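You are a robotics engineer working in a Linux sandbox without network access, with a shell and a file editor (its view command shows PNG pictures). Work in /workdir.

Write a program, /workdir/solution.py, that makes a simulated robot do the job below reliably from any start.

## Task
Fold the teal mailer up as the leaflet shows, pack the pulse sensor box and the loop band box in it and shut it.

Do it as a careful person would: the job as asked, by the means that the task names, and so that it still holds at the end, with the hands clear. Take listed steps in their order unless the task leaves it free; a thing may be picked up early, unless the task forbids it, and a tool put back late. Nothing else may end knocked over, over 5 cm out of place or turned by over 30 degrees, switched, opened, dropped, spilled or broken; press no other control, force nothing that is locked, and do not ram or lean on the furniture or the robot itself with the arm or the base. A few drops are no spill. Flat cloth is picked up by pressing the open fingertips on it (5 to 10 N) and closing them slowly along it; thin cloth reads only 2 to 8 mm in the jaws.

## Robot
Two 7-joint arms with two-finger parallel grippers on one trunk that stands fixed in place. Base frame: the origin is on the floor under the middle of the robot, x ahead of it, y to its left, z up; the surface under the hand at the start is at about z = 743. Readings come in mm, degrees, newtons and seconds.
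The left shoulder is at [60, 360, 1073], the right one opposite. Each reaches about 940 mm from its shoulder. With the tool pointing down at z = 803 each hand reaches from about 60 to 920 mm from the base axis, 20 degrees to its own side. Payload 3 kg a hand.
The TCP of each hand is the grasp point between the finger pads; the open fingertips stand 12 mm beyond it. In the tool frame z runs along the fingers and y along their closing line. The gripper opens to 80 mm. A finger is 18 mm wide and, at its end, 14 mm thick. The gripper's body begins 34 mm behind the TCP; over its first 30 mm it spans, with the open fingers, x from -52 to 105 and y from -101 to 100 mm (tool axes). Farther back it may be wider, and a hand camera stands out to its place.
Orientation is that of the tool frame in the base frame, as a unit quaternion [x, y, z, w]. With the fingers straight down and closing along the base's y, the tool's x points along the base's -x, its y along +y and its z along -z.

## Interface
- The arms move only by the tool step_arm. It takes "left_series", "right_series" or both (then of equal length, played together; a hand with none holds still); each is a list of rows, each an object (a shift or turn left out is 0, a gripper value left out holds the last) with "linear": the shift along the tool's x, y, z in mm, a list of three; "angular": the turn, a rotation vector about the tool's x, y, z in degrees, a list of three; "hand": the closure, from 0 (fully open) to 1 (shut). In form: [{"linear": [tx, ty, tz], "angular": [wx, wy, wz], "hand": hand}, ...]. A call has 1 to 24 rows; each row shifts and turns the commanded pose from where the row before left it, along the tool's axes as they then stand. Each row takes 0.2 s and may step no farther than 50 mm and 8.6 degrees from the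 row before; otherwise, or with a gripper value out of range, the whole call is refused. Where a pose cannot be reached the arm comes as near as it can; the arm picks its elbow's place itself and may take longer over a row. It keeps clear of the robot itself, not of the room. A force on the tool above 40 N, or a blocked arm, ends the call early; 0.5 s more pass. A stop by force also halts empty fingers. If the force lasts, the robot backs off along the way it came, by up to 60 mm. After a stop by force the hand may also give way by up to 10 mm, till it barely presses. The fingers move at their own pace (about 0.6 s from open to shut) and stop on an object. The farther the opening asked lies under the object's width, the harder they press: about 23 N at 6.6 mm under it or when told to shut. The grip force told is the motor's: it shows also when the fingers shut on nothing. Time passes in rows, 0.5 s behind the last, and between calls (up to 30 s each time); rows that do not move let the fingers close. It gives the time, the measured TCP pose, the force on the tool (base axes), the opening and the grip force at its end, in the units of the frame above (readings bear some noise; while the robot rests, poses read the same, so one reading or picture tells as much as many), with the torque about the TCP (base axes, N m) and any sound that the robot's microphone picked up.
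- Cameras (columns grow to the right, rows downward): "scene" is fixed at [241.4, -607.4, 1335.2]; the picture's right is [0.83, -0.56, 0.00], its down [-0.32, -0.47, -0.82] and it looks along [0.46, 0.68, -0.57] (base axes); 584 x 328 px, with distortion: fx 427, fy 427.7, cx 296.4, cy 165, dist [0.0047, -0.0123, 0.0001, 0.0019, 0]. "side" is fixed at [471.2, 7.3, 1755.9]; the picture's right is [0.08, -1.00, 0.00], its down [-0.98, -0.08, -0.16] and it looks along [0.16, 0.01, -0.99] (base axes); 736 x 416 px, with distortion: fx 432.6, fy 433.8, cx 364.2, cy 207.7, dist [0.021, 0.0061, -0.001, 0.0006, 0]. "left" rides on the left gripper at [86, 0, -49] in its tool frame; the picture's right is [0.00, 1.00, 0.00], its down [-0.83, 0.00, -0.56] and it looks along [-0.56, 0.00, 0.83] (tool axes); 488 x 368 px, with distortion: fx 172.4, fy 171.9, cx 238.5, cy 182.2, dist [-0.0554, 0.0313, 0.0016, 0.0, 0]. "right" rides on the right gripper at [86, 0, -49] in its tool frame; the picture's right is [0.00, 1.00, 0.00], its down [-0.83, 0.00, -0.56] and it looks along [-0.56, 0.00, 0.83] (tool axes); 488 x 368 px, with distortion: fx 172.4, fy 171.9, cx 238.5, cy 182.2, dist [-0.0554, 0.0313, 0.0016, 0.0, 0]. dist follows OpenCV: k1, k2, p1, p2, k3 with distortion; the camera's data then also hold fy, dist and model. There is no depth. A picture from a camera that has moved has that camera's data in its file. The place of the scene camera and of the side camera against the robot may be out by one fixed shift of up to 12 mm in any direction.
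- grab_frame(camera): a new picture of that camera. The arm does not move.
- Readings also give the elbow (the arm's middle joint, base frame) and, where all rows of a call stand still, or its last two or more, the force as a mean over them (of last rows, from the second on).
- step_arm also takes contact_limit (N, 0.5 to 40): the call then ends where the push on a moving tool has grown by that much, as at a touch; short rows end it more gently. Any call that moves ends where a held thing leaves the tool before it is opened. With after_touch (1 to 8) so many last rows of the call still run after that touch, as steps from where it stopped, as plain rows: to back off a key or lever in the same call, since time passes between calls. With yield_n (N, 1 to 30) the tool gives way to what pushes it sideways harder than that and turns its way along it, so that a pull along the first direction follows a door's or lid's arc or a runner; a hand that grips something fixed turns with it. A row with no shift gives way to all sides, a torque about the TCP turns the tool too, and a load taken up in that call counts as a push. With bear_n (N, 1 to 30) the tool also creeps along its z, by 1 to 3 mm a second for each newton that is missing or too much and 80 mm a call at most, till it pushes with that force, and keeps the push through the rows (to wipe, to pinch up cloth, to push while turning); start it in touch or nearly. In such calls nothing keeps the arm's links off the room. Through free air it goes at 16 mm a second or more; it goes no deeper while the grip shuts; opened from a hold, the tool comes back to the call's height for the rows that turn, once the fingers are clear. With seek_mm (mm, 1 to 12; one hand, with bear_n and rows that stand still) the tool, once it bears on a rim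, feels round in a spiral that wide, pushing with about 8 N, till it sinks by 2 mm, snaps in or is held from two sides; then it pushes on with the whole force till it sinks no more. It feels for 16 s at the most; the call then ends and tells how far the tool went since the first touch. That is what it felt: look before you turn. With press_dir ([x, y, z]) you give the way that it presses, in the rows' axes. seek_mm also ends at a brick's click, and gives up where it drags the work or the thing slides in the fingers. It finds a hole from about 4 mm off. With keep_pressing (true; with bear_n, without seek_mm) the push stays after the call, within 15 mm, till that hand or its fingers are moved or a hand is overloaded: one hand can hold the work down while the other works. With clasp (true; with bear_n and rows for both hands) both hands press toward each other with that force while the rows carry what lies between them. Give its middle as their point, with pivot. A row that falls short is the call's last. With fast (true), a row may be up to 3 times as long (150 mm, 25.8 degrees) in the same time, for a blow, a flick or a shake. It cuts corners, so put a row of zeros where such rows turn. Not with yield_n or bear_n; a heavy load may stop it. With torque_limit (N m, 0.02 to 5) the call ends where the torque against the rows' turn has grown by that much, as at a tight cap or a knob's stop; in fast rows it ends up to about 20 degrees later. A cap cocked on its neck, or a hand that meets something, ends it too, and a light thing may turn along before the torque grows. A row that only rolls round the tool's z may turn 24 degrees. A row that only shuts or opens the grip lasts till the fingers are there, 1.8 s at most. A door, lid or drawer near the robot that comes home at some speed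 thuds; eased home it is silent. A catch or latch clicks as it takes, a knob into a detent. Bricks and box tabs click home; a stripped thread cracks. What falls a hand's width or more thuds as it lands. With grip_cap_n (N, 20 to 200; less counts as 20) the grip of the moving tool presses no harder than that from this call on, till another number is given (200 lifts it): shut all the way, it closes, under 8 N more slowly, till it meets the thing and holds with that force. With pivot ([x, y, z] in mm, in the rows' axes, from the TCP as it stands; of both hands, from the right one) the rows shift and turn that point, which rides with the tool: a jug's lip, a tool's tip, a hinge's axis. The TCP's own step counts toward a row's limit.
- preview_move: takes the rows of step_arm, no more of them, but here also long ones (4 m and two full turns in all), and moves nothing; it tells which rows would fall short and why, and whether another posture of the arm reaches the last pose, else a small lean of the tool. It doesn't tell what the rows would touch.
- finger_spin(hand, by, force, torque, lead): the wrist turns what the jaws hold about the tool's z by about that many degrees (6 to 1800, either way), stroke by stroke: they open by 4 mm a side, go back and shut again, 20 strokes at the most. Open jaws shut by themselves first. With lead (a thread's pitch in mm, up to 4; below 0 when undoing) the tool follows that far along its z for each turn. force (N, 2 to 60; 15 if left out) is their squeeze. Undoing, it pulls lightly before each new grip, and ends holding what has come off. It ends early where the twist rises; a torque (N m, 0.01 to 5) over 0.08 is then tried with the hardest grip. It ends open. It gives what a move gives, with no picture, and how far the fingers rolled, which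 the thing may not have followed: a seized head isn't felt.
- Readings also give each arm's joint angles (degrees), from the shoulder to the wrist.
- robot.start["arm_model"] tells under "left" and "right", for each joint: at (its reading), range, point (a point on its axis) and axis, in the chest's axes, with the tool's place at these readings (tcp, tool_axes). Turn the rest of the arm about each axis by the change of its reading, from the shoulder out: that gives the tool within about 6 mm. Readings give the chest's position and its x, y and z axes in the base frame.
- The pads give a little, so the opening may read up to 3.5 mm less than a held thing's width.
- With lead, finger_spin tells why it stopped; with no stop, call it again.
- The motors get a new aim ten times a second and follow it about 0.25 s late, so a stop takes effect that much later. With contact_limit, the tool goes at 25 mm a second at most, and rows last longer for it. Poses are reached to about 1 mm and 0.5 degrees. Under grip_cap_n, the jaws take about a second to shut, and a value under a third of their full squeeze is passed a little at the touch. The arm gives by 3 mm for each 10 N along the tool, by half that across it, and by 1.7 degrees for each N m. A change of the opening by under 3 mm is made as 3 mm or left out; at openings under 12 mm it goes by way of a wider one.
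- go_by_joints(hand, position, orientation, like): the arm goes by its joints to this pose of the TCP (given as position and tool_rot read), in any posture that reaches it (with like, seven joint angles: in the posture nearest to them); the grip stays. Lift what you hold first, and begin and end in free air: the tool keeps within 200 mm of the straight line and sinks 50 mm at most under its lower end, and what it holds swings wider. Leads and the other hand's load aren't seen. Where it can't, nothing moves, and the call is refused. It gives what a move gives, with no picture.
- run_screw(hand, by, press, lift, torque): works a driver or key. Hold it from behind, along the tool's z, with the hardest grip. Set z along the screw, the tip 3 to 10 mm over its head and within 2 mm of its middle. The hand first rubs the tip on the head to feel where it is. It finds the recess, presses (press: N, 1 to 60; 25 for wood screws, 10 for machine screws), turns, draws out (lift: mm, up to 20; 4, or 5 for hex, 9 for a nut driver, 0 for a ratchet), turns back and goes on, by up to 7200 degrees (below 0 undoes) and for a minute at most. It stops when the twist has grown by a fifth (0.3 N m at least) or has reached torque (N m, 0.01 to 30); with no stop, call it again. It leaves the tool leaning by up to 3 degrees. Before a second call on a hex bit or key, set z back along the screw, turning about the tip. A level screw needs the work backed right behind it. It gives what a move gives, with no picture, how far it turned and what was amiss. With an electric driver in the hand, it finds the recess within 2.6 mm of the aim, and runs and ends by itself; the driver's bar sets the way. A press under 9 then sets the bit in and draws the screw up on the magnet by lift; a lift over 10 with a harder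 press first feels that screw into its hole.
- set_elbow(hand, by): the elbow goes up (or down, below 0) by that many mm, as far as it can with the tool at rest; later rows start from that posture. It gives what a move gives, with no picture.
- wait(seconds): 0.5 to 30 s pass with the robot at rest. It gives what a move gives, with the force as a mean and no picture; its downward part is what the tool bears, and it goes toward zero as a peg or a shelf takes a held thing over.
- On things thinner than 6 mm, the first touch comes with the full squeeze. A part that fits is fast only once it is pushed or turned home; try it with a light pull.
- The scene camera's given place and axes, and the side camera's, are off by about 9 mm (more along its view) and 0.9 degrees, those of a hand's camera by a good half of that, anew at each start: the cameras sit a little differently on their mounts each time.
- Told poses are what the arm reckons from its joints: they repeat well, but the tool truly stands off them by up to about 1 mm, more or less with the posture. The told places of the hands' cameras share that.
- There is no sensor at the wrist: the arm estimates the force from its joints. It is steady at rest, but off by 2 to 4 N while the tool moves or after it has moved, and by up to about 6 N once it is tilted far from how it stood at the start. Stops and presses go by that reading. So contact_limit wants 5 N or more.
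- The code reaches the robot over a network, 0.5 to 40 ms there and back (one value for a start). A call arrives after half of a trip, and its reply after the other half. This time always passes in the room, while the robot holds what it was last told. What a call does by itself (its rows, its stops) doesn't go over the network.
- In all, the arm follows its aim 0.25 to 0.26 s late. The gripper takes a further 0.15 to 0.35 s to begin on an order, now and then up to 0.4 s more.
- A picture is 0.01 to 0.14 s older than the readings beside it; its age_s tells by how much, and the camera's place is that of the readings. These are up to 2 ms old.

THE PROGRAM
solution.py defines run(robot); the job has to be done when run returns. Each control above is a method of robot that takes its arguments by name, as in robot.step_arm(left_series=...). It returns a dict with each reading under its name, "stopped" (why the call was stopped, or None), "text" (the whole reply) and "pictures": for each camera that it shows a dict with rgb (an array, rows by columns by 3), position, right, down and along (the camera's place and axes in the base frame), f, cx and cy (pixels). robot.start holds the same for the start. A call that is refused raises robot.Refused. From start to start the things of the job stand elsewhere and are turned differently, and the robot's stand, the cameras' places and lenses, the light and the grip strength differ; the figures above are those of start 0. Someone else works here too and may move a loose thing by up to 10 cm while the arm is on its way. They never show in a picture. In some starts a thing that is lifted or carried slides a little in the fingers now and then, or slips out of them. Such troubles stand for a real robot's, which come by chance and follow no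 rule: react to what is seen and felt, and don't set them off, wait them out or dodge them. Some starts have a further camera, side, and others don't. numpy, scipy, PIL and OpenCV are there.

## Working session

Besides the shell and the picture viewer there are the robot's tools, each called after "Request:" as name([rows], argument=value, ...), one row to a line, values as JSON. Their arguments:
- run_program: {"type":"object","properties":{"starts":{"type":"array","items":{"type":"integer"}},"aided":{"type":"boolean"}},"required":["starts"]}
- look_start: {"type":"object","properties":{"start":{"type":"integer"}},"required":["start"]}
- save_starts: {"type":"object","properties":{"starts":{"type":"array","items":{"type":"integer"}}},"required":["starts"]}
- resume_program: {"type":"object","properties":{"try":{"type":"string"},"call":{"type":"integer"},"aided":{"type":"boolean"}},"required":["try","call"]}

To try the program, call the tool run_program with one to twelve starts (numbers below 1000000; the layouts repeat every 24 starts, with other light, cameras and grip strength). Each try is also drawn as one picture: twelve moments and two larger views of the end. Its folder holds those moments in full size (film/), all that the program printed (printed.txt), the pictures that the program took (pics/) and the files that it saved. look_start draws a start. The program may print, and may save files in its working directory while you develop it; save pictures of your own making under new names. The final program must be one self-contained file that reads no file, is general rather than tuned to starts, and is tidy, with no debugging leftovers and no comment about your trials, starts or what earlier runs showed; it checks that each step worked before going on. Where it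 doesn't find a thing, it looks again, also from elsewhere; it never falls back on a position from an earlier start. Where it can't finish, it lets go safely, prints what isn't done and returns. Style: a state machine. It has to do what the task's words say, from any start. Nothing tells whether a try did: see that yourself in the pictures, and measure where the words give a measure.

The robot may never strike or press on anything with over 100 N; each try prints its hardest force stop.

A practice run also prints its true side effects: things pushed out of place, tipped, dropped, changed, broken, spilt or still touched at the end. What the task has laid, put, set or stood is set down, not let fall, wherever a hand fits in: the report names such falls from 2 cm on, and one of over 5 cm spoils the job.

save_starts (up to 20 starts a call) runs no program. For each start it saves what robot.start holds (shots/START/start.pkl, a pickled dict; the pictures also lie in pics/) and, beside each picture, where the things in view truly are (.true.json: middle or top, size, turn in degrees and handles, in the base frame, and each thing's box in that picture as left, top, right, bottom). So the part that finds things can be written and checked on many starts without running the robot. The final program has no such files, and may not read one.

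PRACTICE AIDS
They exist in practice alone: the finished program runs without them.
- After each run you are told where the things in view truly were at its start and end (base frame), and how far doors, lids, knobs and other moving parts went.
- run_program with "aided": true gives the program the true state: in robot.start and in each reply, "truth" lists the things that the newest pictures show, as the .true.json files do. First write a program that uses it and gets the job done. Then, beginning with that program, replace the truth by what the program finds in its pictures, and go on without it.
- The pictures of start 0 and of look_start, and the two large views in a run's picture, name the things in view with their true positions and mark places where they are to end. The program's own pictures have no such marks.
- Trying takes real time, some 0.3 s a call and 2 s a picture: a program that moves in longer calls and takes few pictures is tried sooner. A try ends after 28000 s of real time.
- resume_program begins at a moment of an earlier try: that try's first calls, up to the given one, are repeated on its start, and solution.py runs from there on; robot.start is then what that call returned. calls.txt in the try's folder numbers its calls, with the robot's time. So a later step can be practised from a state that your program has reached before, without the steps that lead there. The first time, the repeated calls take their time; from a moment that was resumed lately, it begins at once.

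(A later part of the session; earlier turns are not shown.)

```bash
cd /workdir; cat dev/core.py dev/model.py
```

```text
"""Fold the teal mailer, pack the two small boxes in it and shut it.

Lengths are in mm and angles in degrees. Most poses are given in the mailer's
frame: the origin lies on the table under the middle of its floor, u points to
its right, v toward its lid and w up.
"""
import re
from collections import namedtuple

import cv2
import numpy as np
from scipy.optimize import least_squares
from scipy.spatial.transform import Rotation

HANDS = ('left', 'right')
HAND = {-1: 'left', 1: 'right'}
SIDE = {'left': -1, 'right': 1}
TIP = 12.5          # fingertip beyond the TCP
FINGER = 13.5       # thickness of a fingertip
HALF_FINGER = 8.5   # half of its width
WIDE = 80.0

Pose = namedtuple('Pose', 'p R opening', defaults=[None])


class Trouble(Exception):
    """A step did not go as it should."""


def cos(degrees):
    return np.cos(np.radians(degrees))


def sin(degrees):
    return np.sin(np.radians(degrees))


def wrap(degrees, period=360):
    return (degrees + period / 2) % period - period / 2


def heading(vector):
    return np.degrees(np.arctan2(vector[1], vector[0]))


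def rot(axis, degrees):
    return cv2.Rodrigues(np.array(axis, float) * np.radians(degrees))[0]


def tool(camera, lean=0, toward=0):
    """Fingers down with the camera at a heading, then leant toward a heading."""
    down = rot([0, 0, 1], camera) @ np.diag([1., -1, -1])
    return rot([-sin(toward), cos(toward), 0], lean) @ down


def between(first, last, count):
    return np.linspace(first, last, count + 1)[1:]


def step(start, end):
    """The shift and the turn from one pose to another, in the axes of the first."""
    return (end.p - start.p) @ start.R, Rotation.from_matrix(start.R.T @ end.R).as_rotvec(degrees=True)


def blend(starts, ends, count):
    """So many even rows from one pose of each hand to another."""
    steps = {hand: step(starts[hand], end) for hand, end in ends.items()}
    return [{hand: Pose(starts[hand].p + starts[hand].R @ shift * part, starts[hand].R @ rot(twist, part),
                        ends[hand].opening) for hand, (shift, twist) in steps.items()}
            for part in between(0, 1, max(1, int(np.ceil(count - 1e-6))))]


def lowest(pose, opening):
    """The height of the lowest corner of a hand."""
    corners = [(x * HALF_FINGER, y * (opening / 2 + FINGER), TIP) for x in (-1, 1) for y in (-1, 1)]
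    corners += [(x * 21, y * 102, -40) for x in (-1, 1) for y in (-1, 1)] + [(-52, 0, -44), (95, 0, -50)]
    return pose.p[2] + min(corners @ pose.R[2])


class Frame:
    """A level frame on the table, in which poses of the hands are given."""

    def __init__(self, x, y, z, yaw=0):
        self.origin = np.array([x, y, z], float)
        self.yaw = yaw
        self.R = rot([0, 0, 1], yaw)

    def world(self, points):
        return self.origin + np.asarray(points, float) @ self.R.T

    def local(self, points):
        return (np.asarray(points, float) - self.origin) @ self.R

    def pose(self, place, R, spot=(0, 0, TIP), opening=None):
        """The pose that brings a spot of the tool to a place of this frame."""
        return Pose(self.world(np.array(place, float) - R @ spot), self.R @ R, opening)


def mirrored(frame, pose):
    """The left hand's counterpart of a pose of the right hand."""
    flip = frame.R @ np.diag([-1., 1, 1]) @ frame.R.T
    return Pose(frame.origin + flip @ (pose.p - frame.origin), flip @ pose.R @ np.diag([1., -1, 1]), pose.opening)


class Arms:
    """Moves the hands along waypoints."""

    def __init__(self, robot):
        self.robot = robot
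        self.reply = robot.start
        self.table = 755
        self.aim = {hand: self.pose(hand) for hand in HANDS}

    def pose(self, hand):
        R = Rotation.from_quat(self.reply[hand + '_tool_rot']).as_matrix()
        return Pose(np.array(self.reply[hand + '_position'], float), R)

    def spot(self, hand, spot=(0, 0, TIP)):
        p, R, _ = self.pose(hand)
        return p + R @ spot

    def opening(self, hand):
        return self.reply[hand + '_gripper_width']

    def lag(self, hand):
        """How far the hand is held back from where it aims."""
        return self.pose(hand).p - self.aim[hand].p

    def shifted(self, hand, shift=(0, 0, 0), opening=None):
        return Pose(self.aim[hand].p + shift, self.aim[hand].R, opening)

    def rows(self, paths, speed, turn):
        """The poses of the hands for each row along the paths; near the table they sink slowly."""
        widest = {hand: max(self.opening(hand), *(pose.opening or 0 for pose in path)) for hand, path in paths.items()}
        rows = [self.aim]
        for k in range(max(map(len, paths.values()))):
            goals = {hand: path[min(k, len(path) - 1)] for hand, path in paths.items()}
            seconds = max(max(np.linalg.norm(step(rows[-1][hand], goal), axis=1) / (speed, turn))
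                          for hand, goal in goals.items())
            for row in blend(rows[-1], goals, seconds / 0.2):
                heights = [[min(lowest(at[hand], widest[hand]), self.table + 25) for at in (rows[-1], row)] for hand in row]
                rows += blend(rows[-1], row, max(before - after for before, after in heights) / 5)
        return rows[1:]

    def go(self, paths, speed=240, turn=42):
        """Play a pose or a list of poses for each hand named."""
        rows = self.rows({hand: [path] if isinstance(path, Pose) else path
                          for hand, path in paths.items()}, speed, turn)
        while rows:
            series = {hand: [] for hand in rows[0]}
            for row in rows[:24]:
                for hand, pose in row.items():
                    shift, twist = step(self.aim[hand], pose)
                    series[hand].append({'linear': shift.tolist(), 'angular': twist.tolist()})
                    if pose.opening is not None:
                        series[hand][-1]['hand'] = float(np.clip(1 - pose.opening / WIDE, 0, 1))
                self.aim.update(row)
            self.reply = self.robot.step_arm(**{hand + '_series': series[hand] for hand in series})
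            fault = self.reply['stopped'] or ('out of reach' in self.reply['text'] and 'out of reach')
            if not fault:
                rows = rows[24:]
                continue
            wanted, self.aim = self.aim, {hand: self.pose(hand) for hand in HANDS}
            # Card that slides out from between the fingers ends the call, but is no reason to stop.
            slid = re.search(r'row (\d+).*left the tool', fault)
            if not slid:
                raise Trouble(f'a move ended early: {fault}')
            rows = [{**wanted, **row} for row in rows[min(int(slid[1]), len(rows)) - 1:]]
            rows[:1] = self.rows({hand: [pose] for hand, pose in rows[0].items()}, 15, turn)

    def fly(self, paths, speed=240):
        """Go to poses in free air, and count further moves from where the hands truly are."""
        self.go(paths, speed)
        self.aim.update({hand: self.pose(hand) for hand in paths})

    def grip(self, hand, opening):
        self.go({hand: self.shifted(hand, opening=opening)})

    def wait(self, seconds):
        self.reply = self.robot.wait(seconds=seconds)


CARD = 3.0
WALL_V = 56.4       # creases of the front and back walls
LID_V = 117.8
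TUCK_V = 227.4
END_V = 282.0
EAR_U = 95.0
WING_U = 87.0
SIDE_U = 98.2       # creases of a side flap: outer wall, wall top, inner wall
TOP_U = 159.3
INNER_U = 166.2
END_U = 225.0

Panel = namedtuple('Panel', 'parent crease outward outline')


def cut_blank():
    """The flat blank; each panel follows the one that it hangs on."""
    def box(u0, u1, v0, v1):
        return [(u0, v0), (u1, v0), (u1, v1), (u0, v1)]

    def add(name, parent, crease, outward, outline, side=1):
        mirror = np.array([side, 1.])
        panels[name] = Panel(parent, np.append(crease * mirror, CARD / 2),
                             np.append(outward * mirror, 0), outline * mirror)

    panels = {}
    corner = [(81, TUCK_V)] + [(61 + 20 * cos(a), END_V - 20 + 20 * sin(a)) for a in (0, 30, 60, 90)]
    ear = np.array([(EAR_U, 59.5), (146, 59.5), (146, 100), (121, 115.5), (EAR_U, 115.5)])
    wing = [(WING_U, 121), (121, 145), (137.5, 168), (137.5, 202), (WING_U, 219)]
    add('floor', None, (0, 0), (0, 0), box(-SIDE_U, SIDE_U, -WALL_V, WALL_V))
    add('front wall', 'floor', (0, -WALL_V), (0, -1), box(-EAR_U, EAR_U, -117.3, -WALL_V))
    add('back wall', 'floor', (0, WALL_V), (0, 1), box(-EAR_U, EAR_U, WALL_V, LID_V))
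    add('lid', 'back wall', (0, LID_V), (0, 1), box(-WING_U, WING_U, LID_V, TUCK_V))
    add('tuck flap', 'lid', (0, TUCK_V), (0, 1), corner + [(-u, v) for u, v in corner[::-1]])
    for side, name in HAND.items():
        add(name + ' front ear', 'front wall', (EAR_U, 0), (1, 0), ear * (1, -1), side)
        add(name + ' back ear', 'back wall', (EAR_U, 0), (1, 0), ear, side)
        add(name + ' lid wing', 'lid', (WING_U, 0), (1, 0), wing, side)
        add(name + ' outer wall', 'floor', (SIDE_U, 0), (1, 0), box(SIDE_U, TOP_U, -WALL_V, WALL_V), side)
        add(name + ' wall top', name + ' outer wall', (TOP_U, 0), (1, 0), box(TOP_U, INNER_U, -52, 52), side)
        add(name + ' inner wall', name + ' wall top', (INNER_U, 0), (1, 0), box(INNER_U, END_U, -50, 50), side)
    return panels


PANELS = cut_blank()


def fold(angles):
    """For each panel, the turn and shift that take it from the flat blank to its place."""
    places = {None: (np.eye(3), np.zeros(3))}
    for name, panel in PANELS.items():
        R, t = places[panel.parent]
        turn = rot([panel.outward[1], -panel.outward[0], 0], angles.get(name, 0))
        places[name] = R @ turn, t + R @ (panel.crease - turn @ panel.crease)
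    return places


def place_on(name, angles, point):
    """Where a point of the flat blank lies when the creases have these angles."""
    R, t = fold(angles)[name]
    return R @ point + t
```

```bash
cd /workdir; cat dev/job.py
```

```text
BOXES = {'pulse sensor box': (80, 50, 18), 'loop band box': (90, 48, 17)}
MIDDLE = np.array([0, 45, 0.])  # the flat blank lies within BLANK_RADIUS of this point
BLANK_RADIUS = 245
DRAG_SPOTS = [((-193, 0), (193, 0)), ((0, -87), (0, 255)), ((-120, -85), (110, 182)), ((120, -85), (-110, 182))]
HEEL = (-HALF_FINGER, 0, TIP)   # the lowest corner of a fingertip when the camera leans upward


def pad(finger, opening):
    """The lower edge of a finger's pad; finger is its side along the tool's y."""
    return 0, finger * opening / 2, TIP


def nail(finger, opening):
    """The lower edge of a finger's back."""
    return 0, finger * (opening / 2 + FINGER), TIP


class Job:
    def __init__(self, robot):
        self.robot = robot
        self.arms = Arms(robot)
        self.go, self.fly = self.arms.go, self.arms.fly
        self.room = Frame(0, 0, 740)
        self.frame = None
        self.angles = {}
        self.edge = None

    def view(self, camera):
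        return View(self.robot.grab_frame(camera=camera)['pictures'][camera])

    def edge_x(self, y):
        return self.edge[0] + self.edge[1] * y

    def rise(self, height, hands=HANDS):
        self.go({hand: self.arms.shifted(hand, [0, 0, max(0, height - self.room.local(self.arms.aim[hand].p)[2])])
                 for hand in hands})

    def survey(self):
        views = []
        for x, y, w, camera in ((700, 190, 260, 180), (600, 280, 280, 255)):
            self.go({hand: self.room.pose([x, -side * y, w], tool(-side * camera, 28, 180 - side * camera), opening=WIDE)
                     for hand, side in SIDE.items()})
            views += [self.view(hand) for hand in HANDS]
        self.view('scene')
        self.look()
        self.edge = table_edge(views, self.room.origin[2])
        return 'clear_space'

    def work_frame(self, depth=85):
        y = -70
        return Frame(self.edge_x(y) + depth, y, self.room.origin[2], -90 - np.degrees(np.arctan(self.edge[1])))

    def clear_space(self):
        for name, size in BOXES.items():
            box = self.find_box(name)
            start, end = self.frame.world(MIDDLE), self.work_frame().world(MIDDLE)
            if min(np.linalg.norm(p - box.origin) for p in np.linspace(start, end, 9)) > BLANK_RADIUS + 130:
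                continue
            side = 1 if box.origin[1] < start[1] else -1
            hand = HAND[side]
            y = min(max(-side * start[1], -side * end[1]) + BLANK_RADIUS + 150, 580) * -side
            self.pick_box(hand, name, box)
            spot = Frame(self.edge_x(y) + 110, y, self.room.origin[2])
            self.go({hand: [spot.pose([0, 0, w], tool(180)) for w in (60, 16)]})
            self.go({hand: spot.pose([0, 0, 6], tool(180))}, speed=25)
            self.arms.grip(hand, WIDE)
            self.rise(80, [hand])
        return 'arrange'

    def pick_box(self, hand, name, box):
        R = tool(180 + wrap(box.yaw, 180) - box.yaw)
        self.go({hand: [box.pose([0, 0, w], R, opening=WIDE) for w in (90, 25)]})
        self.go({hand: box.pose([0, 0, 6], R)}, speed=50)
        self.arms.grip(hand, BOXES[name][1] - 4)
        self.arms.wait(0.5)
        self.rise(75, [hand])

    def plan_drag(self):
        """Spots to press on and the frames to drag the blank through."""
        now, goal = self.frame, self.work_frame()
        wanted = wrap(goal.yaw - now.yaw)
        stage = goal.world(MIDDLE) + [35, 0, 0]
        plans = []
        for pair in DRAG_SPOTS:
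            spots = sorted((np.append(spot, 0.) for spot in pair), key=lambda spot: -now.world(spot)[1])
            slant = heading(now.R @ (spots[0] - spots[1])) - 90
            turn = np.clip(slant + wanted, -42, 42) - slant
            route = [Frame(*(stage - rot([0, 0, 1], yaw) @ MIDDLE), yaw)
                     for yaw in now.yaw + np.linspace(0, turn, 2 + int(abs(turn) / 10))]
            if abs(wanted) < 15:
                route = []
            if pair is DRAG_SPOTS[0] and abs(turn - wanted) < 1:
                route.append(goal)
            inside = min(p[0] - self.edge_x(p[1]) for p in now.world(spots))
            if route:
                plans.append((abs(turn - wanted) + 3 * max(0, abs(slant) - 48) + 5 * max(0, 22 - inside)
                              + 3 * max(0, now.world(spots)[:, 0].max() - 735) - 10 * (route[-1] is goal), spots, route))
        return min(plans, key=lambda plan: plan[0])[1:]

    def arrange(self):
        goal = self.work_frame()
        miss = goal.local(self.frame.origin)
        if abs(miss[0]) < 30 and abs(miss[1]) < 7 and abs(wrap(self.frame.yaw - goal.yaw)) < 3:
            return 'raise_back'
        self.drag(*self.plan_drag())
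        self.look()
        return 'arrange'

    def hold_flap(self, u, opening, depth):
        """Press the flat left side flap down with both fingertips of the left hand."""
        def press(w):
            return self.frame.pose([-u, 0, w], tool(0, 38, 180), HEEL, opening)
        self.rise(30, ['left'])
        self.fly({'left': [press(30), press(8)]})
        self.go({'left': press(-depth)}, speed=8)

    def raise_front(self):
        def fork(angle, opening, r=49):
            return self.frame.pose([20, -WALL_V - r * cos(angle), 1.5 + r * sin(angle)],
                                   tool(0, min(60, 70 - angle), -90), (0, 0, 0), opening)
        self.hold_flap(132, 60, 1.5)
        self.go({'right': [self.frame.pose([60, -150, 90], tool(0, 20, -90), opening=30), fork(0, 30, 90)]})
        self.go({'right': fork(0, 30)}, speed=60)
        self.go({'right': [fork(5, 22), fork(10, 13), fork(20, 13)]}, speed=30)
        self.say('forked')
        self.go({'right': [fork(a, 13) for a in between(20, 105, 8)]}, speed=100)
        self.say('turned')
        self.go({'right': [fork(a, 24) for a in between(105, 55, 4)] + [fork(60, 24, 100)]}, speed=100)
        self.look()
        return 'crease_front'

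    def stand_by(self, hands=HANDS):
        self.fly(self.each(self.frame.pose([250, -20, 120], tool(-120, 20, 0), opening=WIDE), hands))

    def press_crease(self, push):
        """Over-bend a wall and hold it there, so that it springs back to upright."""
        self.go({'right': [push(a) for a in between(135, 149, 2)]}, speed=12)
        self.say('pressed')
        self.arms.wait(25)
        self.say('held')

    def crease_front(self):
        def push(angle):
            return self.frame.pose(place_on('front wall', {'front wall': angle}, (20, -WALL_V - 50, 0)),
                                   tool(0), nail(-1, 0), 0)
        self.hold_flap(186, 72, 3)
        self.fly({'right': [self.frame.pose([20, -118, w], tool(0), nail(-1, 0), 0) for w in (90, 30)]})
        self.go({'right': [push(a) for a in np.linspace(50, 135, 6)]}, speed=80)
        self.press_crease(push)
        self.go({'right': [push(a) for a in between(160, 80, 4)]}, speed=100)
        self.rise(110, ['right'])
        self.look()
        return 'crease_back'

    def pry(self, hand, place, squeeze=4.5):
        """Lift a flat flap by its edge; place(gap, w) is the pose with the pad at that gap and height.

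        Returns the gap at which the pad has truly met the edge.
        """
        self.fly({hand: [place(7, 100), place(7, 5)]})
        self.go({hand: place(6, -0.8)}, speed=5)
        self.say('down')
        self.go({hand: place(-squeeze, -0.8)}, speed=8)
        self.go({hand: place(-squeeze, 6)}, speed=5)
        self.say('pried')
        return -squeeze + self.arms.lag(hand) @ (place(1, 0).p - place(0, 0).p)

    def raise_back(self):
        def seesaw(w):
            return self.frame.pose([-35, -108, w], tool(-90), HEEL, 0)
        self.fly({'left': [seesaw(60), seesaw(8)],
                  'right': [self.behind_lid(30, 28), self.behind_lid(12, 28)]})
        for w in (-1, -3, -5):
            self.go({'left': seesaw(w)}, speed=5)
            self.say('tilted')
        self.go({'right': self.behind_lid(12)}, speed=40)
        self.view('right')
        self.go({'left': seesaw(8)}, speed=10)
        self.say('lowered')
        self.hold_floor('left', 42)
        self.say('held')
        self.look()
        if self.angles['back wall'] < 3:
            raise Trouble('the back wall stays flat')
        self.go({'right': [self.behind_lid(a) for a in between(12, 80, 7)]}, speed=100)
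        self.say('up')
        self.go({'right': [self.behind_lid(a) for a in between(80, 28, 5)] + [self.behind_lid(28, 60)]}, speed=120)
        self.rise(150)
        self.view('side')
        self.look()
        return 'raise_front'

    def crease_back(self):
        def push(angle, r=50):
            u, aside, away = (np.interp(angle, (90, 112, 135), values) for values in
                              ((72, 66, 53), (55, 55, 0), (0, 20, 20)))
            return self.frame.pose(place_on('back wall', {'back wall': angle}, (u, WALL_V + r, 0)),
                                   rot([1, 0, 0], -away) @ tool(-90, aside, 0), (HALF_FINGER, -WIDE / 2 - FINGER, TIP))
        self.fly({'right': [self.behind_lid(45, 90), self.behind_lid(22, 40), self.behind_lid(22)]})
        self.go({'right': [self.behind_lid(a) for a in np.linspace(28, 85, 6)]
                 + [push(a, 162) for a in np.linspace(95, 135, 6)]}, speed=100)
        self.say('over')
        self.go({'right': push(135)}, speed=50)
        self.say('slid')
        self.press_crease(push)
        self.go({'right': [push(135), self.frame.pose([0, 150, 70], tool(-90))]}, speed=80)
        self.go({'right': self.frame.pose([270, 150, 110], tool(-90))})
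        self.view('side')
        self.view('scene')
        self.look()
        return 'bend_ears'

    def behind_lid(self, angle, out=0):
        """The right hand's outer finger under the side edge of the tuck flap."""
        place = place_on('back wall', {'back wall': angle}, (81 + out, 248, 0))
        return self.frame.pose(place, tool(-90, 55, 0), (HALF_FINGER, -WIDE / 2, TIP - 20), WIDE)

    def each(self, path, hands=HANDS):
        """A path of the right hand, for that hand, mirrored for the left one, or both."""
        path = [path] if isinstance(path, Pose) else path
        return {hand: [pose if hand == 'right' else mirrored(self.frame, pose) for pose in path] for hand in hands}

    def hold_floor(self, hand, u, twist=0):
        """Press the floor down; twisted, the hand's body also props both walls from inside."""
        def press(w, twist=0):
            return self.frame.pose([u, 0, w], tool(-90 - twist), opening=WIDE)
        self.rise(100, [hand])
        self.fly(self.each([press(85), press(9), press(8, twist)], [hand]))
        self.go(self.each(press(-1.5, twist), [hand]), speed=8)

    def bend_ears(self):
        def flick(end, angle, out=0):
            v = WALL_V - 40 * sin(angle) + 1.5 * cos(angle)
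            return self.frame.pose([EAR_U + 40 * cos(angle) + out, end * v, 37], tool(180, 62, 0),
                                   (HALF_FINGER, end * v / 2, TIP), v)
        for worker, helper in (HANDS[::-1], HANDS):
            self.rise(100)
            self.stand_by()
            self.hold_floor(helper, 5, 23)
            for end in (-1, 1):
                self.fly(self.each([flick(end, -33, 35), flick(end, -33)], [worker]))
                self.go(self.each([flick(end, a) for a in between(-33, 80, 5)], [worker]), speed=50)
                self.go(self.each(flick(end, 70, 55), [worker]), speed=100)
                self.say('free')
        self.rise(100)
        self.stand_by()
        self.view('side')
        self.look()
        return 'crease_ears'

    def crease_ears(self):
        def push(u, opening, w=36):
            return self.frame.pose([u, 0, w], tool(180, 69, 0), opening=opening)
        self.fly(self.each([push(170, WIDE, 70), push(150, WIDE)]))
        self.go(self.each([push(128, WIDE), push(128, 58), push(120, 58), push(120, 36), push(95, 36)]), speed=40)
        self.say('caught')
        self.go(self.each(push(70, 36)), speed=25)
        self.say('pushed')
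        self.arms.wait(25)
        self.say('held')
        self.go(self.each([push(70, 24), push(78, 24), push(78, 13), push(110, 13)]), speed=25)
        self.go(self.each([push(140, 13), push(170, 13, 70)]))
        self.stand_by()
        self.view('side')
        self.look()
        return 'overhang_sides'

    def raise_sides(self):
        def edge(angle, r, v=-35, up=0):
            return self.frame.pose([SIDE_U + r * cos(angle), v, r * sin(angle) - 6 + up], tool(-90, 12, 0), nail(1, 0), 0)
        self.go(self.each(edge(0, 140, up=70)))
        self.fly(self.each(edge(0, 140, up=18)))
        self.go(self.each(edge(0, 139)), speed=8)
        self.say('down')
        self.go(self.each(edge(0, 125)), speed=10)
        self.say('squeezed')
        self.go(self.each([edge(3, 125), edge(7, 124.5)]), speed=8)
        self.say('pried')
        self.go(self.each(edge(9, 124, 55)), speed=40)
        self.say('carried')
        for a, r in ((15, 123), (30, 119), (50, 117), (72, 115)):
            self.go(self.each(edge(a, r, 55)), speed=30)
            self.say('raised')
        self.go(self.each([edge(a, 121, 55) for a in (60, 45, 30)] + [edge(30, 150, 55)]), speed=100)
        self.stand_by()
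        self.view('side')
        self.look()
        if min(self.angles[hand + ' outer wall'] for hand in HANDS) < 10:
            raise Trouble('the side walls stay flat')
        return 'roll_sides'

    def roll_sides(self):
        def upright(angle, out=0):
            r = END_U - SIDE_U
            return self.frame.pose([SIDE_U + 3 + r * cos(angle) + out, 0, r * sin(angle) - 14], tool(-90), nail(1, WIDE), WIDE)

        def on_inner(angle, r):
            angles = {'right outer wall': 90, 'right wall top': angle / 2, 'right inner wall': angle / 2}
            return place_on('right inner wall', angles, (INNER_U + r, 0, 0))

        def over(angle):
            return self.frame.pose(on_inner(angle, 46), tool(-90, angle / 5, 0), nail(1, WIDE))

        def pinch(u, w, lean, opening):
            return self.frame.pose([u, 0, w], tool(-90, lean, 0), pad(1, opening), opening)

        self.fly(self.each([upright(45, 50), upright(22, 15)]))
        self.go(self.each([upright(a) for a in np.linspace(25, 90, 5)]), speed=70)
        self.say('=upright')
        for a in between(0, 75, 3):
            self.go(self.each(over(a)), speed=30)
            self.say('over')
        self.go(self.each(pinch(56, 64, 22, 70)), speed=30)
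        self.say('level')
        self.go(self.each(pinch(56, 64, 40, 70), ['left']))
        for hand in HANDS[::-1]:
            self.view(hand)
            for pose in ((58, 55, 10, 46), (63, 36, 3, 38), (72, 27, 0, 28), (80, 25, 0, 20), (86, 25, 0, 14), (91, 25, 0, 8)):
                self.go(self.each(pinch(*pose), [hand]), speed=12, turn=15)
                self.say('pinch')
            self.view(hand)
            self.arms.grip(hand, 40)
            self.say('open')
            self.rise(110, [hand])
            self.stand_by([hand])
        self.view('side')
        self.view('scene')
        self.look()
        return 'pack'

    def drag(self, spots, route):
        """Press on two spots of the blank and slide it through the frames of a route."""
        def poses(frames, w):
            return {hand: [self.room.pose([*frame.world(spot)[:2], w], tool(SIDE[hand] * 115, 20, -SIDE[hand] * 65), HEEL, 10)
                           for frame in frames] for hand, spot in zip(HANDS, spots)}
        self.go(poses([self.frame], 50))
        self.fly(poses([self.frame], 9), speed=100)
        self.go(poses([self.frame], 0), speed=8)
        self.go(poses(route, 0), speed=40)
        self.rise(80)

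    def overhang_sides(self):
        """Push the flat side flaps by their far edges, till their front part is over the table's edge."""
        def behind(frame, v, w):
            pose = frame.pose([205, v, w], tool(180, 42, 0), (-HALF_FINGER, -FINGER, TIP), 0)
            return {'left': mirrored(frame, pose), 'right': pose}
        self.go(behind(self.frame, 62, 60))
        self.fly(behind(self.frame, 62, 6))
        self.go(behind(self.frame, 60, 0.3), speed=6)
        self.go(behind(self.work_frame(10), 50, 0.3), speed=35)
        self.say('pushed')
        self.go(behind(self.work_frame(10), 56, 6), speed=35)
        self.rise(60)
        self.stand_by()
        self.view('side')
        self.look()
        return 'raise_sides'


def run(robot):
    job, state = Job(robot), 'survey'
    while state:
        state = getattr(job, state)()
```

```bash
cd /workdir; cat dev/dbg.py dev/mk dev/log dev/rep; cat dev/eyes.py; cat dev/dry.py dev/chk.py dev/trace.py dev/m.py
```

```text
import pickle, base64, builtins, traceback, re
np.set_printoptions(suppress=True,linewidth=200)
_log=open('log.txt','w')
def print(*a): builtins.print(*a,file=_log,flush=True)
class Spy:
    def __init__(s,r): s.r=r; s.start=r.start; s.Refused=r.Refused; s.calls=0; s.T={}; s.seen={}; s.pics=[]; s.note(r.start)
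    def note(s,r):
        s.clock=s.calls+1; N={t['name'].replace('teal mailer ',''):t for t in r.get('truth') or []}
        if 'teal mailer' in N and not N['teal mailer']['tilt']:
            m=N['teal mailer']; f=Frame(*m['centre'],m['yaw']); L=dict(N)
            def put(n,a):
                if n not in N: N[n]={'now':a}
            for h in HANDS:
                for c,p,g in ((' front ear','front wall',-1),(' back ear','back wall',1),(' lid wing','lid',1)):
                    if h+c in L and (p!='lid' or 'back wall' in N):
                        a=np.array(L[h+c]['axis'])@f.R*-SIDE[h]; put(p,np.degrees(np.arctan2(g*a[2],a[1]))%360-(N['back wall']['now'] if p=='lid' else 0) if abs(a[2])>.1 or a[1]<0 else 0)
                if h+' wall top' in L: q=f.local(L[h+' wall top']['pivot']); put(h+' outer wall',np.degrees(np.arctan2(q[2],abs(q[0])-SIDE_U)))
        for n,t in N.items(): s.T[n]=t; s.seen[n]=s.clock
    def __getattr__(s,n):
        def f(**k):
            r=getattr(s.r,n)(**k)
            s.calls+=1
            if n!='preview_move': s.note(r)
            if n=='grab_frame': s.pics.append((s.calls,k['camera'],{a:b for a,b in r.items() if a!='truth'},dict(s.T)))
            if n in('step_arm','wait'):
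                ex=[l for l in r['text'].split('\n') if not l.startswith(('left_','right_','clock','chest')) and 'joints allow' not in l and l.strip()]
                if ex: print('  !',s.calls,' | '.join(ex)[:200])
            return r
        return f
AB={'front wall':'F','back wall':'B','lid':'L','tuck flap':'T'}
for a in HANDS:
    for b,c in (('front ear','f'),('back ear','b'),('outer wall','o'),('wall top','t'),('inner wall','i'),('lid wing','w')): AB[a+' '+b]=a[0]+c
LAG={}; ANG={}
def say(self,tag):
    T=self.robot.T; A=self.arms; out=[f'{self.robot.calls} {tag}']
    for h in HANDS:
        g=A.lag(h)@(self.frame or self.room).R
        if abs(g).max()>.7 and abs(g-LAG.get(h,0)).max()>.8: out.append(h[0]+'lag '+','.join(f'{x:.1f}' for x in g)); LAG[h]=g
        if abs(g).max()<=.7: LAG[h]=0
        if A.reply[h+'_grip_force']>1.5 and A.opening(h)>.2: out.append(f"{h[0]}grip {A.opening(h)}/{A.reply[h+'_grip_force']:.0f}N")
    if 'teal mailer' in T:
        m=T['teal mailer']; d=(self.frame or self.room).local(m['centre']); dy=wrap(m['yaw']-(self.frame or self.room).yaw)
        if abs(d[:2]).max()>1.2 or abs(dy)>.9 or m['tilt']: out.append(f"| moved {d[0]:.0f},{d[1]:.0f},{d[2]-2:.0f} y{dy:.0f} t{m['tilt']}")
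        out.append('| '+' '.join(f"{AB[n]}{T[n]['now']:.0f}"+('' if self.robot.seen[n]==self.robot.clock else '?') for n in AB if n in T and abs(T[n]['now']-(0 if tag[0]=='=' else ANG.get(n,0)))>1.5))
        ANG.update({n:T[n]['now'] for n in AB if n in T and abs(T[n]['now']-ANG.get(n,0))>1.5})
    print(*out)
Job.say=say
def true_look(self,*a,**k):
    m=self.robot.T['teal mailer']
    if self.frame is None: self.room=Frame(0,0,m['foot_top_z'][0]); self.arms.table=self.room.origin[2]
    self.frame=Frame(*m['centre'][:2],self.room.origin[2],m['yaw'])
    self.angles={n:self.robot.T[n]['now'] if n in self.robot.T else 0 for n in AB}
def true_box(self,n): t=self.robot.T[n]; return Frame(*t['centre'][:2],self.room.origin[2],t['yaw'])
if OPT.get('truth','1')=='1': Job.look=true_look; Job.find_box=true_box
def run(robot):
    spy=Spy(robot); job=Job(spy); state='survey'; count={}
    skip=('robot','arms','go','fly')
    if MEM:
        m=pickle.loads(base64.b64decode(MEM)); state=OPT.get('state',m['state']); spy.calls=m['calls']
        for k,v in m['job'].items(): setattr(job,k,Frame(*v[1]) if isinstance(v,tuple) and len(v)==2 and str(v[0])=='F' else v)
        job.arms.aim={h:Pose(*p) for h,p in m['aim'].items()}
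        job.arms.table=job.room.origin[2]
        spy.T={**m['T'],**spy.T}; spy.seen={**{n:None for n in m['T']},**spy.seen}
    try:
        while state:
            count[state]=count.get(state,0)+1
            pickle.dump(dict(state=state,calls=spy.calls,T=spy.T,aim={h:tuple(p) for h,p in job.arms.aim.items()},job={k:('F',(*v.origin,v.yaw)) if isinstance(v,Frame) else v for k,v in vars(job).items() if k not in skip}),open(f'mem_{state}{count[state] if count[state]>1 else ""}.pkl','wb'))
            job.say(f"== {state} t={job.arms.reply['clock']:.0f}"+(f' at {job.frame.origin[:2].round()} {job.frame.yaw:.0f}' if job.frame else ''))
            if state==OPT.get('stop') or count[state]>6 or not hasattr(job,state): break
            state=getattr(job,state)()
    except Exception as e:
        print(repr(e) if isinstance(e,Trouble) else traceback.format_exc()[-700:]); job.say('ABORT'); print(*[np.round(job.arms.reply[h+'_joint angles']) for h in HANDS])
    pickle.dump(spy.pics,open('pics.pkl','wb'))
#!/usr/bin/env python3
"""mk [exp.py] [RUN STATE] [stop=STATE] [truth=0]: build solution.py with the dev harness"""
import sys,pickle,base64
a=sys.argv[1:]; opt=dict(x.split('=') for x in a if '=' in x); a=[x for x in a if '=' not in x]
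exp=[x for x in a if x.endswith('.py')]; a=[x for x in a if x not in exp]
R=lambda f:open('/workdir/dev/'+f).read()
src=R('core.py')+R('model.py')+R('eyes.py')+R('job.py')
if a!=['final']:
    mem=None
    if a:
        raw=open(f'/workdir/runs/{a[0]}/mem_{a[1]}.pkl','rb').read(); mem=base64.b64encode(raw); print('resume',a[0],'call',pickle.loads(raw)['calls'])
    src+=f'\nMEM={mem!r}\nOPT={opt!r}\n'+R('dbg.py')+''.join(map(R,exp))
compile(src,'s','exec'); open('/workdir/solution.py','w').write(src)
#!/bin/bash
n=$(ls /workdir/runs | tail -1 | cut -c1-3)
for d in /workdir/runs/${n}_*; do echo "# $(basename $d)"; grep -E "${1:-.}" $d/log.txt | tail -${2:-200}; done
#!/usr/bin/env python3
"""rep FILE < blocks: 'old\n=====\nnew' replaces text; a block that is only a def replaces (or appends to class Job) that def; blocks are split by #####"""
import sys,re
f='/workdir/dev/'+sys.argv[1]; s=open(f).read()
for b in sys.stdin.read().rstrip('\n').split('\n#####\n'):
    if '\n=====' in b:
        o,n=b.split('\n====='); n=n[1:]
        if s.count(o)!=1: print('FAILED',s.count(o),o[:70]); continue
        s=s.replace(o,n)
    else:
        ind=re.match(' *',b)[0]
        for d in re.split(r'\n+(?=%sdef )'%ind,b):
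            name=re.match(r' *def (\w+)',d)[1]
            m=re.search(r'^%sdef %s\(.*\n((%s .*|)\n)*'%(ind,name,ind),s,re.M)
            if m: s=s[:m.start()]+d.rstrip()+m[0][len(m[0].rstrip()):]+s[m.end():]
            elif ind: s=s.replace('\n\n\ndef run(','\n\n'+d.rstrip()+'\n\n\ndef run(')
            else: s+=d.rstrip()+'\n\n\n'
open(f,'w').write(s)
class View:
    """A picture with its camera."""

    def __init__(self, picture):
        self.rgb = np.ascontiguousarray(picture['rgb'], np.uint8)
        self.position = np.array(picture['position'], float)
        self.axes = np.array([picture[key] for key in ('right', 'down', 'along')], float)
        self.lens = np.array([[picture['f'], 0, picture['cx']],
                              [0, picture.get('fy', picture['f']), picture['cy']], [0, 0, 1]])
        self.dist = np.array(picture.get('dist', np.zeros(5)), float)

    def pixels(self, points):
        d = (points - self.position) @ self.axes.T
        depth = np.maximum(d[..., 2], 1e-3)
        x, y = d[..., 0] / depth, d[..., 1] / depth
        k1, k2, p1, p2, k3 = self.dist
        r2 = x * x + y * y
        gain = 1 + r2 * (k1 + r2 * (k2 + r2 * k3))
        bent = np.stack([x * gain + 2 * p1 * x * y + p2 * (r2 + 2 * x * x),
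                         y * gain + 2 * p2 * x * y + p1 * (r2 + 2 * y * y)], -1)
        return np.where((r2 < 3.5)[..., None], bent * np.diag(self.lens)[:2] + self.lens[:2, 2], -99)

    def sample(self, image, grid):
        return cv2.remap(image, self.pixels(grid).astype(np.float32), None, cv2.INTER_LINEAR)


def table_edge(views, z):
    xs, ys = np.arange(300, 900, 2.), np.arange(-500, 501, 5.)
    grid = np.stack(np.broadcast_arrays(xs[:, None], ys, z), -1)
    votes = 0
    for view in views:
        top = cv2.GaussianBlur(view.sample(view.rgb, grid).astype(np.float32), (0, 0), 1)
        r, g, b = np.moveaxis(np.log(top + 4), -1, 0)
        warm = (r - b > 0.15) & (r > 4)
        ref = [np.median(c[150:][warm[150:]]) for c in (r - g, g - b, g)]
        table = (abs(r - g - ref[0]) < .08) & (abs(g - b - ref[1]) < .1) & (abs(g - ref[2]) < .35)
        off = ~table & (g - r < .25) & (top.sum(-1) > 0)
        votes = votes + (np.roll(table, -2, 0) & np.roll(table, -6, 0) & np.roll(off, 2, 0) & np.roll(off, 6, 0))
    votes = cv2.GaussianBlur(votes.astype(np.float32), (0, 0), 1)
    return max((votes[np.round((x + k * ys - 300) / 2).astype(int), np.arange(len(ys))].sum(), x, k)
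               for x in range(380, 640) for k in np.arange(-.15, .15, .005))[1:]


import os,sys,pickle,base64,builtins
C={}; exec(open('/workdir/dev/chk.py').read(),C); sdf=C['sdf']
os.makedirs('/tmp/dry',exist_ok=True); os.chdir('/tmp/dry')
exec(open('/workdir/solution.py').read())
st=pickle.load(open('/workdir/shots/0/start.pkl','rb')); m=pickle.loads(base64.b64decode(MEM))
g=np.mgrid[-60:115:7,-105:106:7,-300:16:7].reshape(3,-1).T*1.; d=np.min(list(sdf(g,60).values()),0); HP=g[(d<=0)&(d>-7)]
def fk(M,q):
    R=np.eye(3); t=np.zeros(3); ax=[]; pt=[]
    for a,p,dq in zip(M['axis'],M['point'],q-np.array(M['at'])):
        ax.append(R@a); pt.append(R@p+t); r=rot(a,dq); t=t+R@(p-r@np.array(p)); R=R@r
    p=R@M['tcp']+t; return p+[0,0,1073],R@np.array(M['tool_axes']).T,np.vstack([np.cross(ax,p-np.array(pt)).T/200,np.array(ax).T])
def ik(M,q,p,R):
    lo,hi=np.array(M['range']).T
    for i in range(40):
        P,Q,J=fk(M,q); e=np.r_[(p-P)/200,Rotation.from_matrix(R@Q.T).as_rotvec()]
        if i and np.linalg.norm(e)<.002: break
        W=np.ones(7)
        for _ in range(2):
            Ji=(J*W).T@np.linalg.inv((J*W)@(J*W).T+1e-3*np.eye(6)); dq=np.degrees(Ji@e)
            W=W*~(((q>=hi)&(dq>0))|((q<=lo)&(dq<0)))
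        if i==0: dq+=(np.eye(7)-np.linalg.pinv(J)@J)@(.1*(np.array(M['at'])-q)*[1,0,1,0,.3,0,0])
        q=np.clip(q+dq*min(1,15/abs(dq).max()),lo,hi)
    return q,np.linalg.norm(e)*200
class Fake:
    Refused=ValueError
    def __init__(s):
        s.P={h:list(m['aim'][h][:2]) for h in HANDS}; s.o={h:80 for h in HANDS}; s.q={h:np.array(st['arm_model'][h]['at']) for h in HANDS}; s.t=0; s.start=s.reply()
        for h in HANDS:
            P,Q,_=fk(st['arm_model'][h],s.q[h]); a,b=step(Pose(P,Q),Pose(*s.P[h]))
            if b[2]*SIDE[h]>110: b=b*(1-360/np.linalg.norm(b))
            for k in np.linspace(0,1,20): s.q[h],e=ik(st['arm_model'][h],s.q[h],P+Q@a*k,Q@rot(b,k))
    def reply(s):
        r=dict(text='',stopped=None,clock=s.t,pictures=st['pictures'],arm_model=st['arm_model'])
        for h in HANDS: r.update({h+'_position':s.P[h][0],h+'_tool_rot':Rotation.from_matrix(s.P[h][1]).as_quat(),h+'_gripper_width':s.o[h],h+'_grip_force':0,h+'_force':[0,0,0],h+'_joint angles':s.q[h]})
        return r
    def grab_frame(s,camera): return s.reply()
    def wait(s,seconds): s.t+=seconds; return s.reply()
    def step_arm(s,**k):
        S={h:k[h+'_series'] for h in HANDS if h+'_series' in k}; n=len(next(iter(S.values()))); s.t+=n*.2+.5; near=99; bad=None; hit={}
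        fr=sys._getframe()
        while fr and not isinstance(fr.f_locals.get('self'),Job): fr=fr.f_back
        J=fr.f_locals['self']; ANGS={**J.angles,**eval(os.environ.get('A','{}'))}
        for i in range(n):
            for h in S:
                r=S[h][i]; assert np.linalg.norm(r['linear'])<=50 and np.linalg.norm(r['angular'])<=8.6
                s.P[h]=[s.P[h][0]+s.P[h][1]@r['linear'],s.P[h][1]@rot(r['angular'],1)]; s.o[h]=80*(1-r.get('hand',1-s.o[h]/80))
                s.q[h],e=ik(st['arm_model'][h],s.q[h],*s.P[h])
                for kk,d in C['clear'](ANGS,Pose(J.frame.local(s.P[h][0]),J.frame.R.T@s.P[h][1]),s.o[h]).items():
                    if d<4 and not(kk[0]=='finger' and kk[1].split()[-1] in('floor','top')) and d<hit.get(h[0]+kk[0]+'-'+AB.get(kk[1],kk[1]),9): hit[h[0]+kk[0]+'-'+AB.get(kk[1],kk[1])]=round(d)
                if e>2 and (not bad or e>bad[0]): bad=(round(e),h,i,s.q[h].round())
            (p,R),(P,Q)=s.P['left'],s.P['right']; near=min(near,min(d.min() for d in sdf((HP@R.T+p-P)@Q,s.o['right']).values()))
        f=[f'{x.name}:{x.line[:60]}' for x in traceback.extract_stack()] ; fr=sys._getframe()
        while fr and not isinstance(fr.f_locals.get('self'),Job): fr=fr.f_back
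        hit=' '.join(f'{a}:{b}' for a,b in hit.items() if a[0]=='r' or len(S)==1 or 'each' not in SRC[fr.f_lineno-1])
        if near<15 or bad or hit: builtins.print(fr.f_code.co_name,SRC[fr.f_lineno-1].strip().replace('self.','')[:50],f'| near {near:.0f}'*int(near<15),bad or '','|',hit)
        return s.reply()
SRC=open('/workdir/solution.py').read().split('\n')
run(Fake()); L=open('log.txt').read(); builtins.print(L[L.find('Traceback'):] if 'Traceback' in L or 'Error' in L else '\n'.join(l[:90] for l in L.split('\n') if '==' in l or 'Trouble' in l)[-120:])
for f in ('core','model','eyes','job'): exec(open(f'/workdir/dev/{f}.py').read())
np.set_printoptions(suppress=True,linewidth=200,precision=1)
PTS={}
for n,p in PANELS.items():
    o=p.outline; g=np.mgrid[o[:,0].min():o[:,0].max():5,o[:,1].min():o[:,1].max():5].reshape(2,-1).T
    g=[q for q in g if cv2.pointPolygonTest(o.astype('f4'),tuple(map(float,q)),0)>0]
    e=[np.linspace(a,b,int(np.linalg.norm(a-b)/2)+2) for a,b in zip(o,np.roll(o,1,0))]
    g=np.vstack(e+g); PTS[n]=np.c_[g,np.full(len(g),1.5)]
def bx(q,lo,hi):
    d=np.maximum(np.array(lo)-q,q-np.array(hi)); return np.linalg.norm(np.maximum(d,0),axis=1)+np.minimum(d.max(1),0)
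def sdf(q,o):
    y=abs(q[:,1])-o/2; th=np.interp(q[:,2],[-25,-5,12],[24,14.5,13.5]); f=np.c_[q[:,0],np.where(y>th/2,y-th+13.5,np.minimum(y,6.7)),q[:,2]]
    r=np.c_[np.hypot(q[:,0],q[:,1]),0*y,q[:,2]]
    return dict(finger=bx(f,(-8.7,0,-34),(8.7,13.5,12.3)),body=np.minimum(bx(q,(-18,-97,-105),(18,97,-34)),bx(q,(-21,-102,-105),(21,102,-41))),
      block=bx(q,(-52,-17,-79),(0,17,-44)),cam=np.minimum(bx(q,(76,-14,-84),(107,14,-50)),bx(q,(20,-8,-98),(80,8,-68))),link=bx(r,(-43,-99,-297),(44,99,-105)))
def clear(angles,pose,o=None):
    pl=fold(angles); best={}
    for n in PANELS:
        R,t=pl[n]; q=(PTS[n]@R.T+t-pose.p)@pose.R
        for k,d in sdf(q,pose.opening if o is None else o).items(): best[k,n]=d.min()
    c=np.array([(95,14,-50),(95,-14,-50),(107,0,-71),*[(a,b,z) for a in(-21,21) for b in(-100,100) for z in(-38,-105)],(-52,0,-44)])
    best['body','table']=(c@pose.R.T+pose.p)[:,2].min()
    return best
def show(tag,angles,pose,lim=10):
    b=clear(angles,pose); print(tag,'; '.join(f'{k[0]}-{k[1]} {d:.0f}' for k,d in sorted(b.items(),key=lambda x:x[1]) if d<lim).replace('right ','r ').replace('left ','l '))
O=Frame(0,0,0)
# usage in scripts: P=trace('state') -> list of (right-hand or left-mirrored) pose lists per go/fly call
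exec(open('/workdir/dev/chk.py').read())
def trace(state,*a):
    j=Job.__new__(Job); j.frame=j.room=O; P=[]; j.angles={}
    j.go=j.fly=lambda p,**k:P.append({h:[v] if isinstance(v,Pose) else v for h,v in p.items()}); j.view=j.say=j.look=j.rise=j.stand_by=lambda *a,**k:0
    class A_: wait=shifted=grip=lambda *a:0
    j.arms=A_()
    try: getattr(j,state)(*a)
    except Exception as e: print(repr(e))
    return P
"""montage: m.py out cols scale files..."""
import cv2,sys,numpy as np,os
out,cols,sc=sys.argv[1],int(sys.argv[2]),float(sys.argv[3])
ims=[]
for f in sys.argv[4:]:
    im=cv2.imread(f)
    if 'left' in f or 'right' in f: im=im[::-1,::-1]
    im=cv2.resize(im,None,fx=sc,fy=sc,interpolation=cv2.INTER_CUBIC if sc>1 else cv2.INTER_AREA)
    cv2.putText(im,os.path.basename(f)[:-4],(4,16),0,0.55,(0,0,255),2)
    ims.append(im)
h=max(i.shape[0] for i in ims);w=max(i.shape[1] for i in ims)
rows=-(-len(ims)//cols)
M=np.zeros((rows*h,cols*w,3),np.uint8)
for k,i in enumerate(ims): M[k//cols*h:k//cols*h+i.shape[0],k%cols*w:k%cols*w+i.shape[1]]=i
cv2.imwrite(out,M)
```

```bash
cd /workdir; ls runs/050_start0 runs/050_start0/pics; cat runs/050_start0/log.txt | cut -c1-260
```

```text
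runs/050_start0:
calls.txt
film
film.png
log.txt
mem_crease_ears.pkl
mem_overhang_sides.pkl
mem_pack.pkl
mem_raise_sides.pkl
mem_roll_sides.pkl
pics
pics.pkl
printed.txt
solution.py

runs/050_start0/pics:
148_side.json
148_side.png
157_side.json
157_side.png
166_side.json
166_side.png
180_side.json
180_side.png
189_right.json
189_right.png
196_right.json
196_right.png
201_left.json
201_left.png
208_left.json
208_left.png
213_side.json
213_side.png
214_scene.json
214_scene.png
116 == crease_ears t=233 at [527. -68.] -89 | F85 B84 lf39 lb40 rf36 rb40
118 caught llag -1.0,0.7,-0.1 rlag 1.3,0.6,0.5 | moved 1,2,-0 y0 t0 | lf94 lb94 rf97 rb95
119 pushed | moved 3,-0,-0 y0 t0 | F87 lf134 lb134 rf138 rb139
120 held | moved 3,-0,-0 y0 t0 | 
124 == overhang_sides t=275 at [526. -71.] -89 | F80 B77 lf79 lb79 rf82 rb82
128 pushed | moved -2,-80,-0 y-2 t0 | 
132 == raise_sides t=288 at [446. -70.] -91 | F80 B77 lf79 lb79 rf82 rb82
135 down | 
136 squeezed llag -2.6,0.3,-0.2 rlag 1.9,0.5,0.3 | 
137 pried llag -2.2,-0.2,0.6 rlag 1.9,1.4,0.8 | lo2 lt5 li5 ro3 rt4 ri4
138 carried | moved 0,90,-0 y0 t0 | B76 lt9 li8 ro0 rt9 ri9
139 raised llag -1.2,0.3,0.6 | moved 0,91,-0 y0 t0 | lt13 li13 ro2 rt13 ri12
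140 raised rlag 0.4,0.7,0.6 | moved -1,90,-0 y0 t0 | lo7 lt27 li17 ro8 rt27 ri16
141 raised llag 1.0,-0.2,0.8 | moved -1,90,-0 y0 t0 | lo23 lt38 ro23 rt36
142 raised rlag -1.0,0.9,0.9 | moved -1,90,-0 y1 t0 | lo44 lt42 li15 ro43 rt43 ri14
145 == roll_sides t=312 at [536. -71.] -91 | F80 B76 lf79 lb79 lo18 lt20 li5 rf82 rb82 ro18 rt20 ri4
147 =upright | moved -3,-2,1 y0 t1 | F80? B76? lf84 lb83 lo71 lt33 li11 rf83 rb82 ro66 rt36 ri11
148 over | moved -3,1,-0 y0 t0 | lf88 lb87 lo83 rf86 rb86 ro78 rt34
149 over | moved -4,1,-0 y0 t0 | lo87 lt42 li14 rb87 ro83 rt43 ri14
150 over | moved -4,1,-0 y0 t0 | lf90 lb93 lt57 li18 rt63
151 level llag -0.2,-0.2,1.2 rlag 0.1,0.5,1.9 | moved -3,1,-0 y1 t0 | lf97 lb101 lo91 lt66 li26 rf93 rb97 ro89 rt70 ri22
154 pinch llag 0.5,-1.1,0.2 rlag 0.1,0.3,1.1 | moved -0,1,-0 y1 t0 | lf91 lb94 lo88 lt70 rf90 rb94 rt63 ri46
155 pinch rlag -0.7,0.4,1.2 | rb89 rt57 ri80
156 pinch rlag -1.5,0.8,3.9 rgrip 29.2/3N | moved -1,2,-0 y0 t0 | lf89 lb92 rt50 ri100
157 pinch rlag -2.6,0.2,4.1 rgrip 24.1/12N | moved -0,2,-0 y0 t0 | B77 lb90 lo86 lt72 rt47 ri109
158 pinch rlag -2.5,0.3,3.1 rgrip 21.1/21N | moved 2,2,-0 y0 t0 | lb88 ri114
159 pinch rgrip 20.1/19N | moved 3,2,-0 y0 t0 | lt74
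161 open | moved 5,2,-0 y0 t0 | lo84 ri100
165 pinch | moved 1,3,-0 y0 t0 | lo87 lt70 li40 rf82? rb82? ro50 rt37 ri63
166 pinch | moved -0,3,-0 y0 t0 | B79 lt66 li71
167 pinch | moved 1,3,-0 y0 t0 | lt62 li92
168 pinch lgrip 21.1/3N | moved -0,3,-0 y0 t0 | lo89 lt60 li103
169 pinch lgrip 15.3/5N | moved -0,3,-0 y0 t0 | li112
170 pinch lgrip 9.2/11N | moved -0,3,-0 y0 t0 | B81 lb90 li120
172 open | moved -9,3,-0 y0 t0 | lt54 li94
176 == pack t=354 at [540. -78.] -92 | F81 B81 lf80 lb79 lo51 lt43 li65 rf82 rb82 ro49 rt36 ri62
```

```bash
cd /workdir; python3 dev/m.py view/a.png 2 1.6 runs/050_start0/pics/189_right.png runs/050_start0/pics/196_right.png runs/050_start0/pics/201_left.png runs/050_start0/pics/208_left.png
```

```text
(no output)
```

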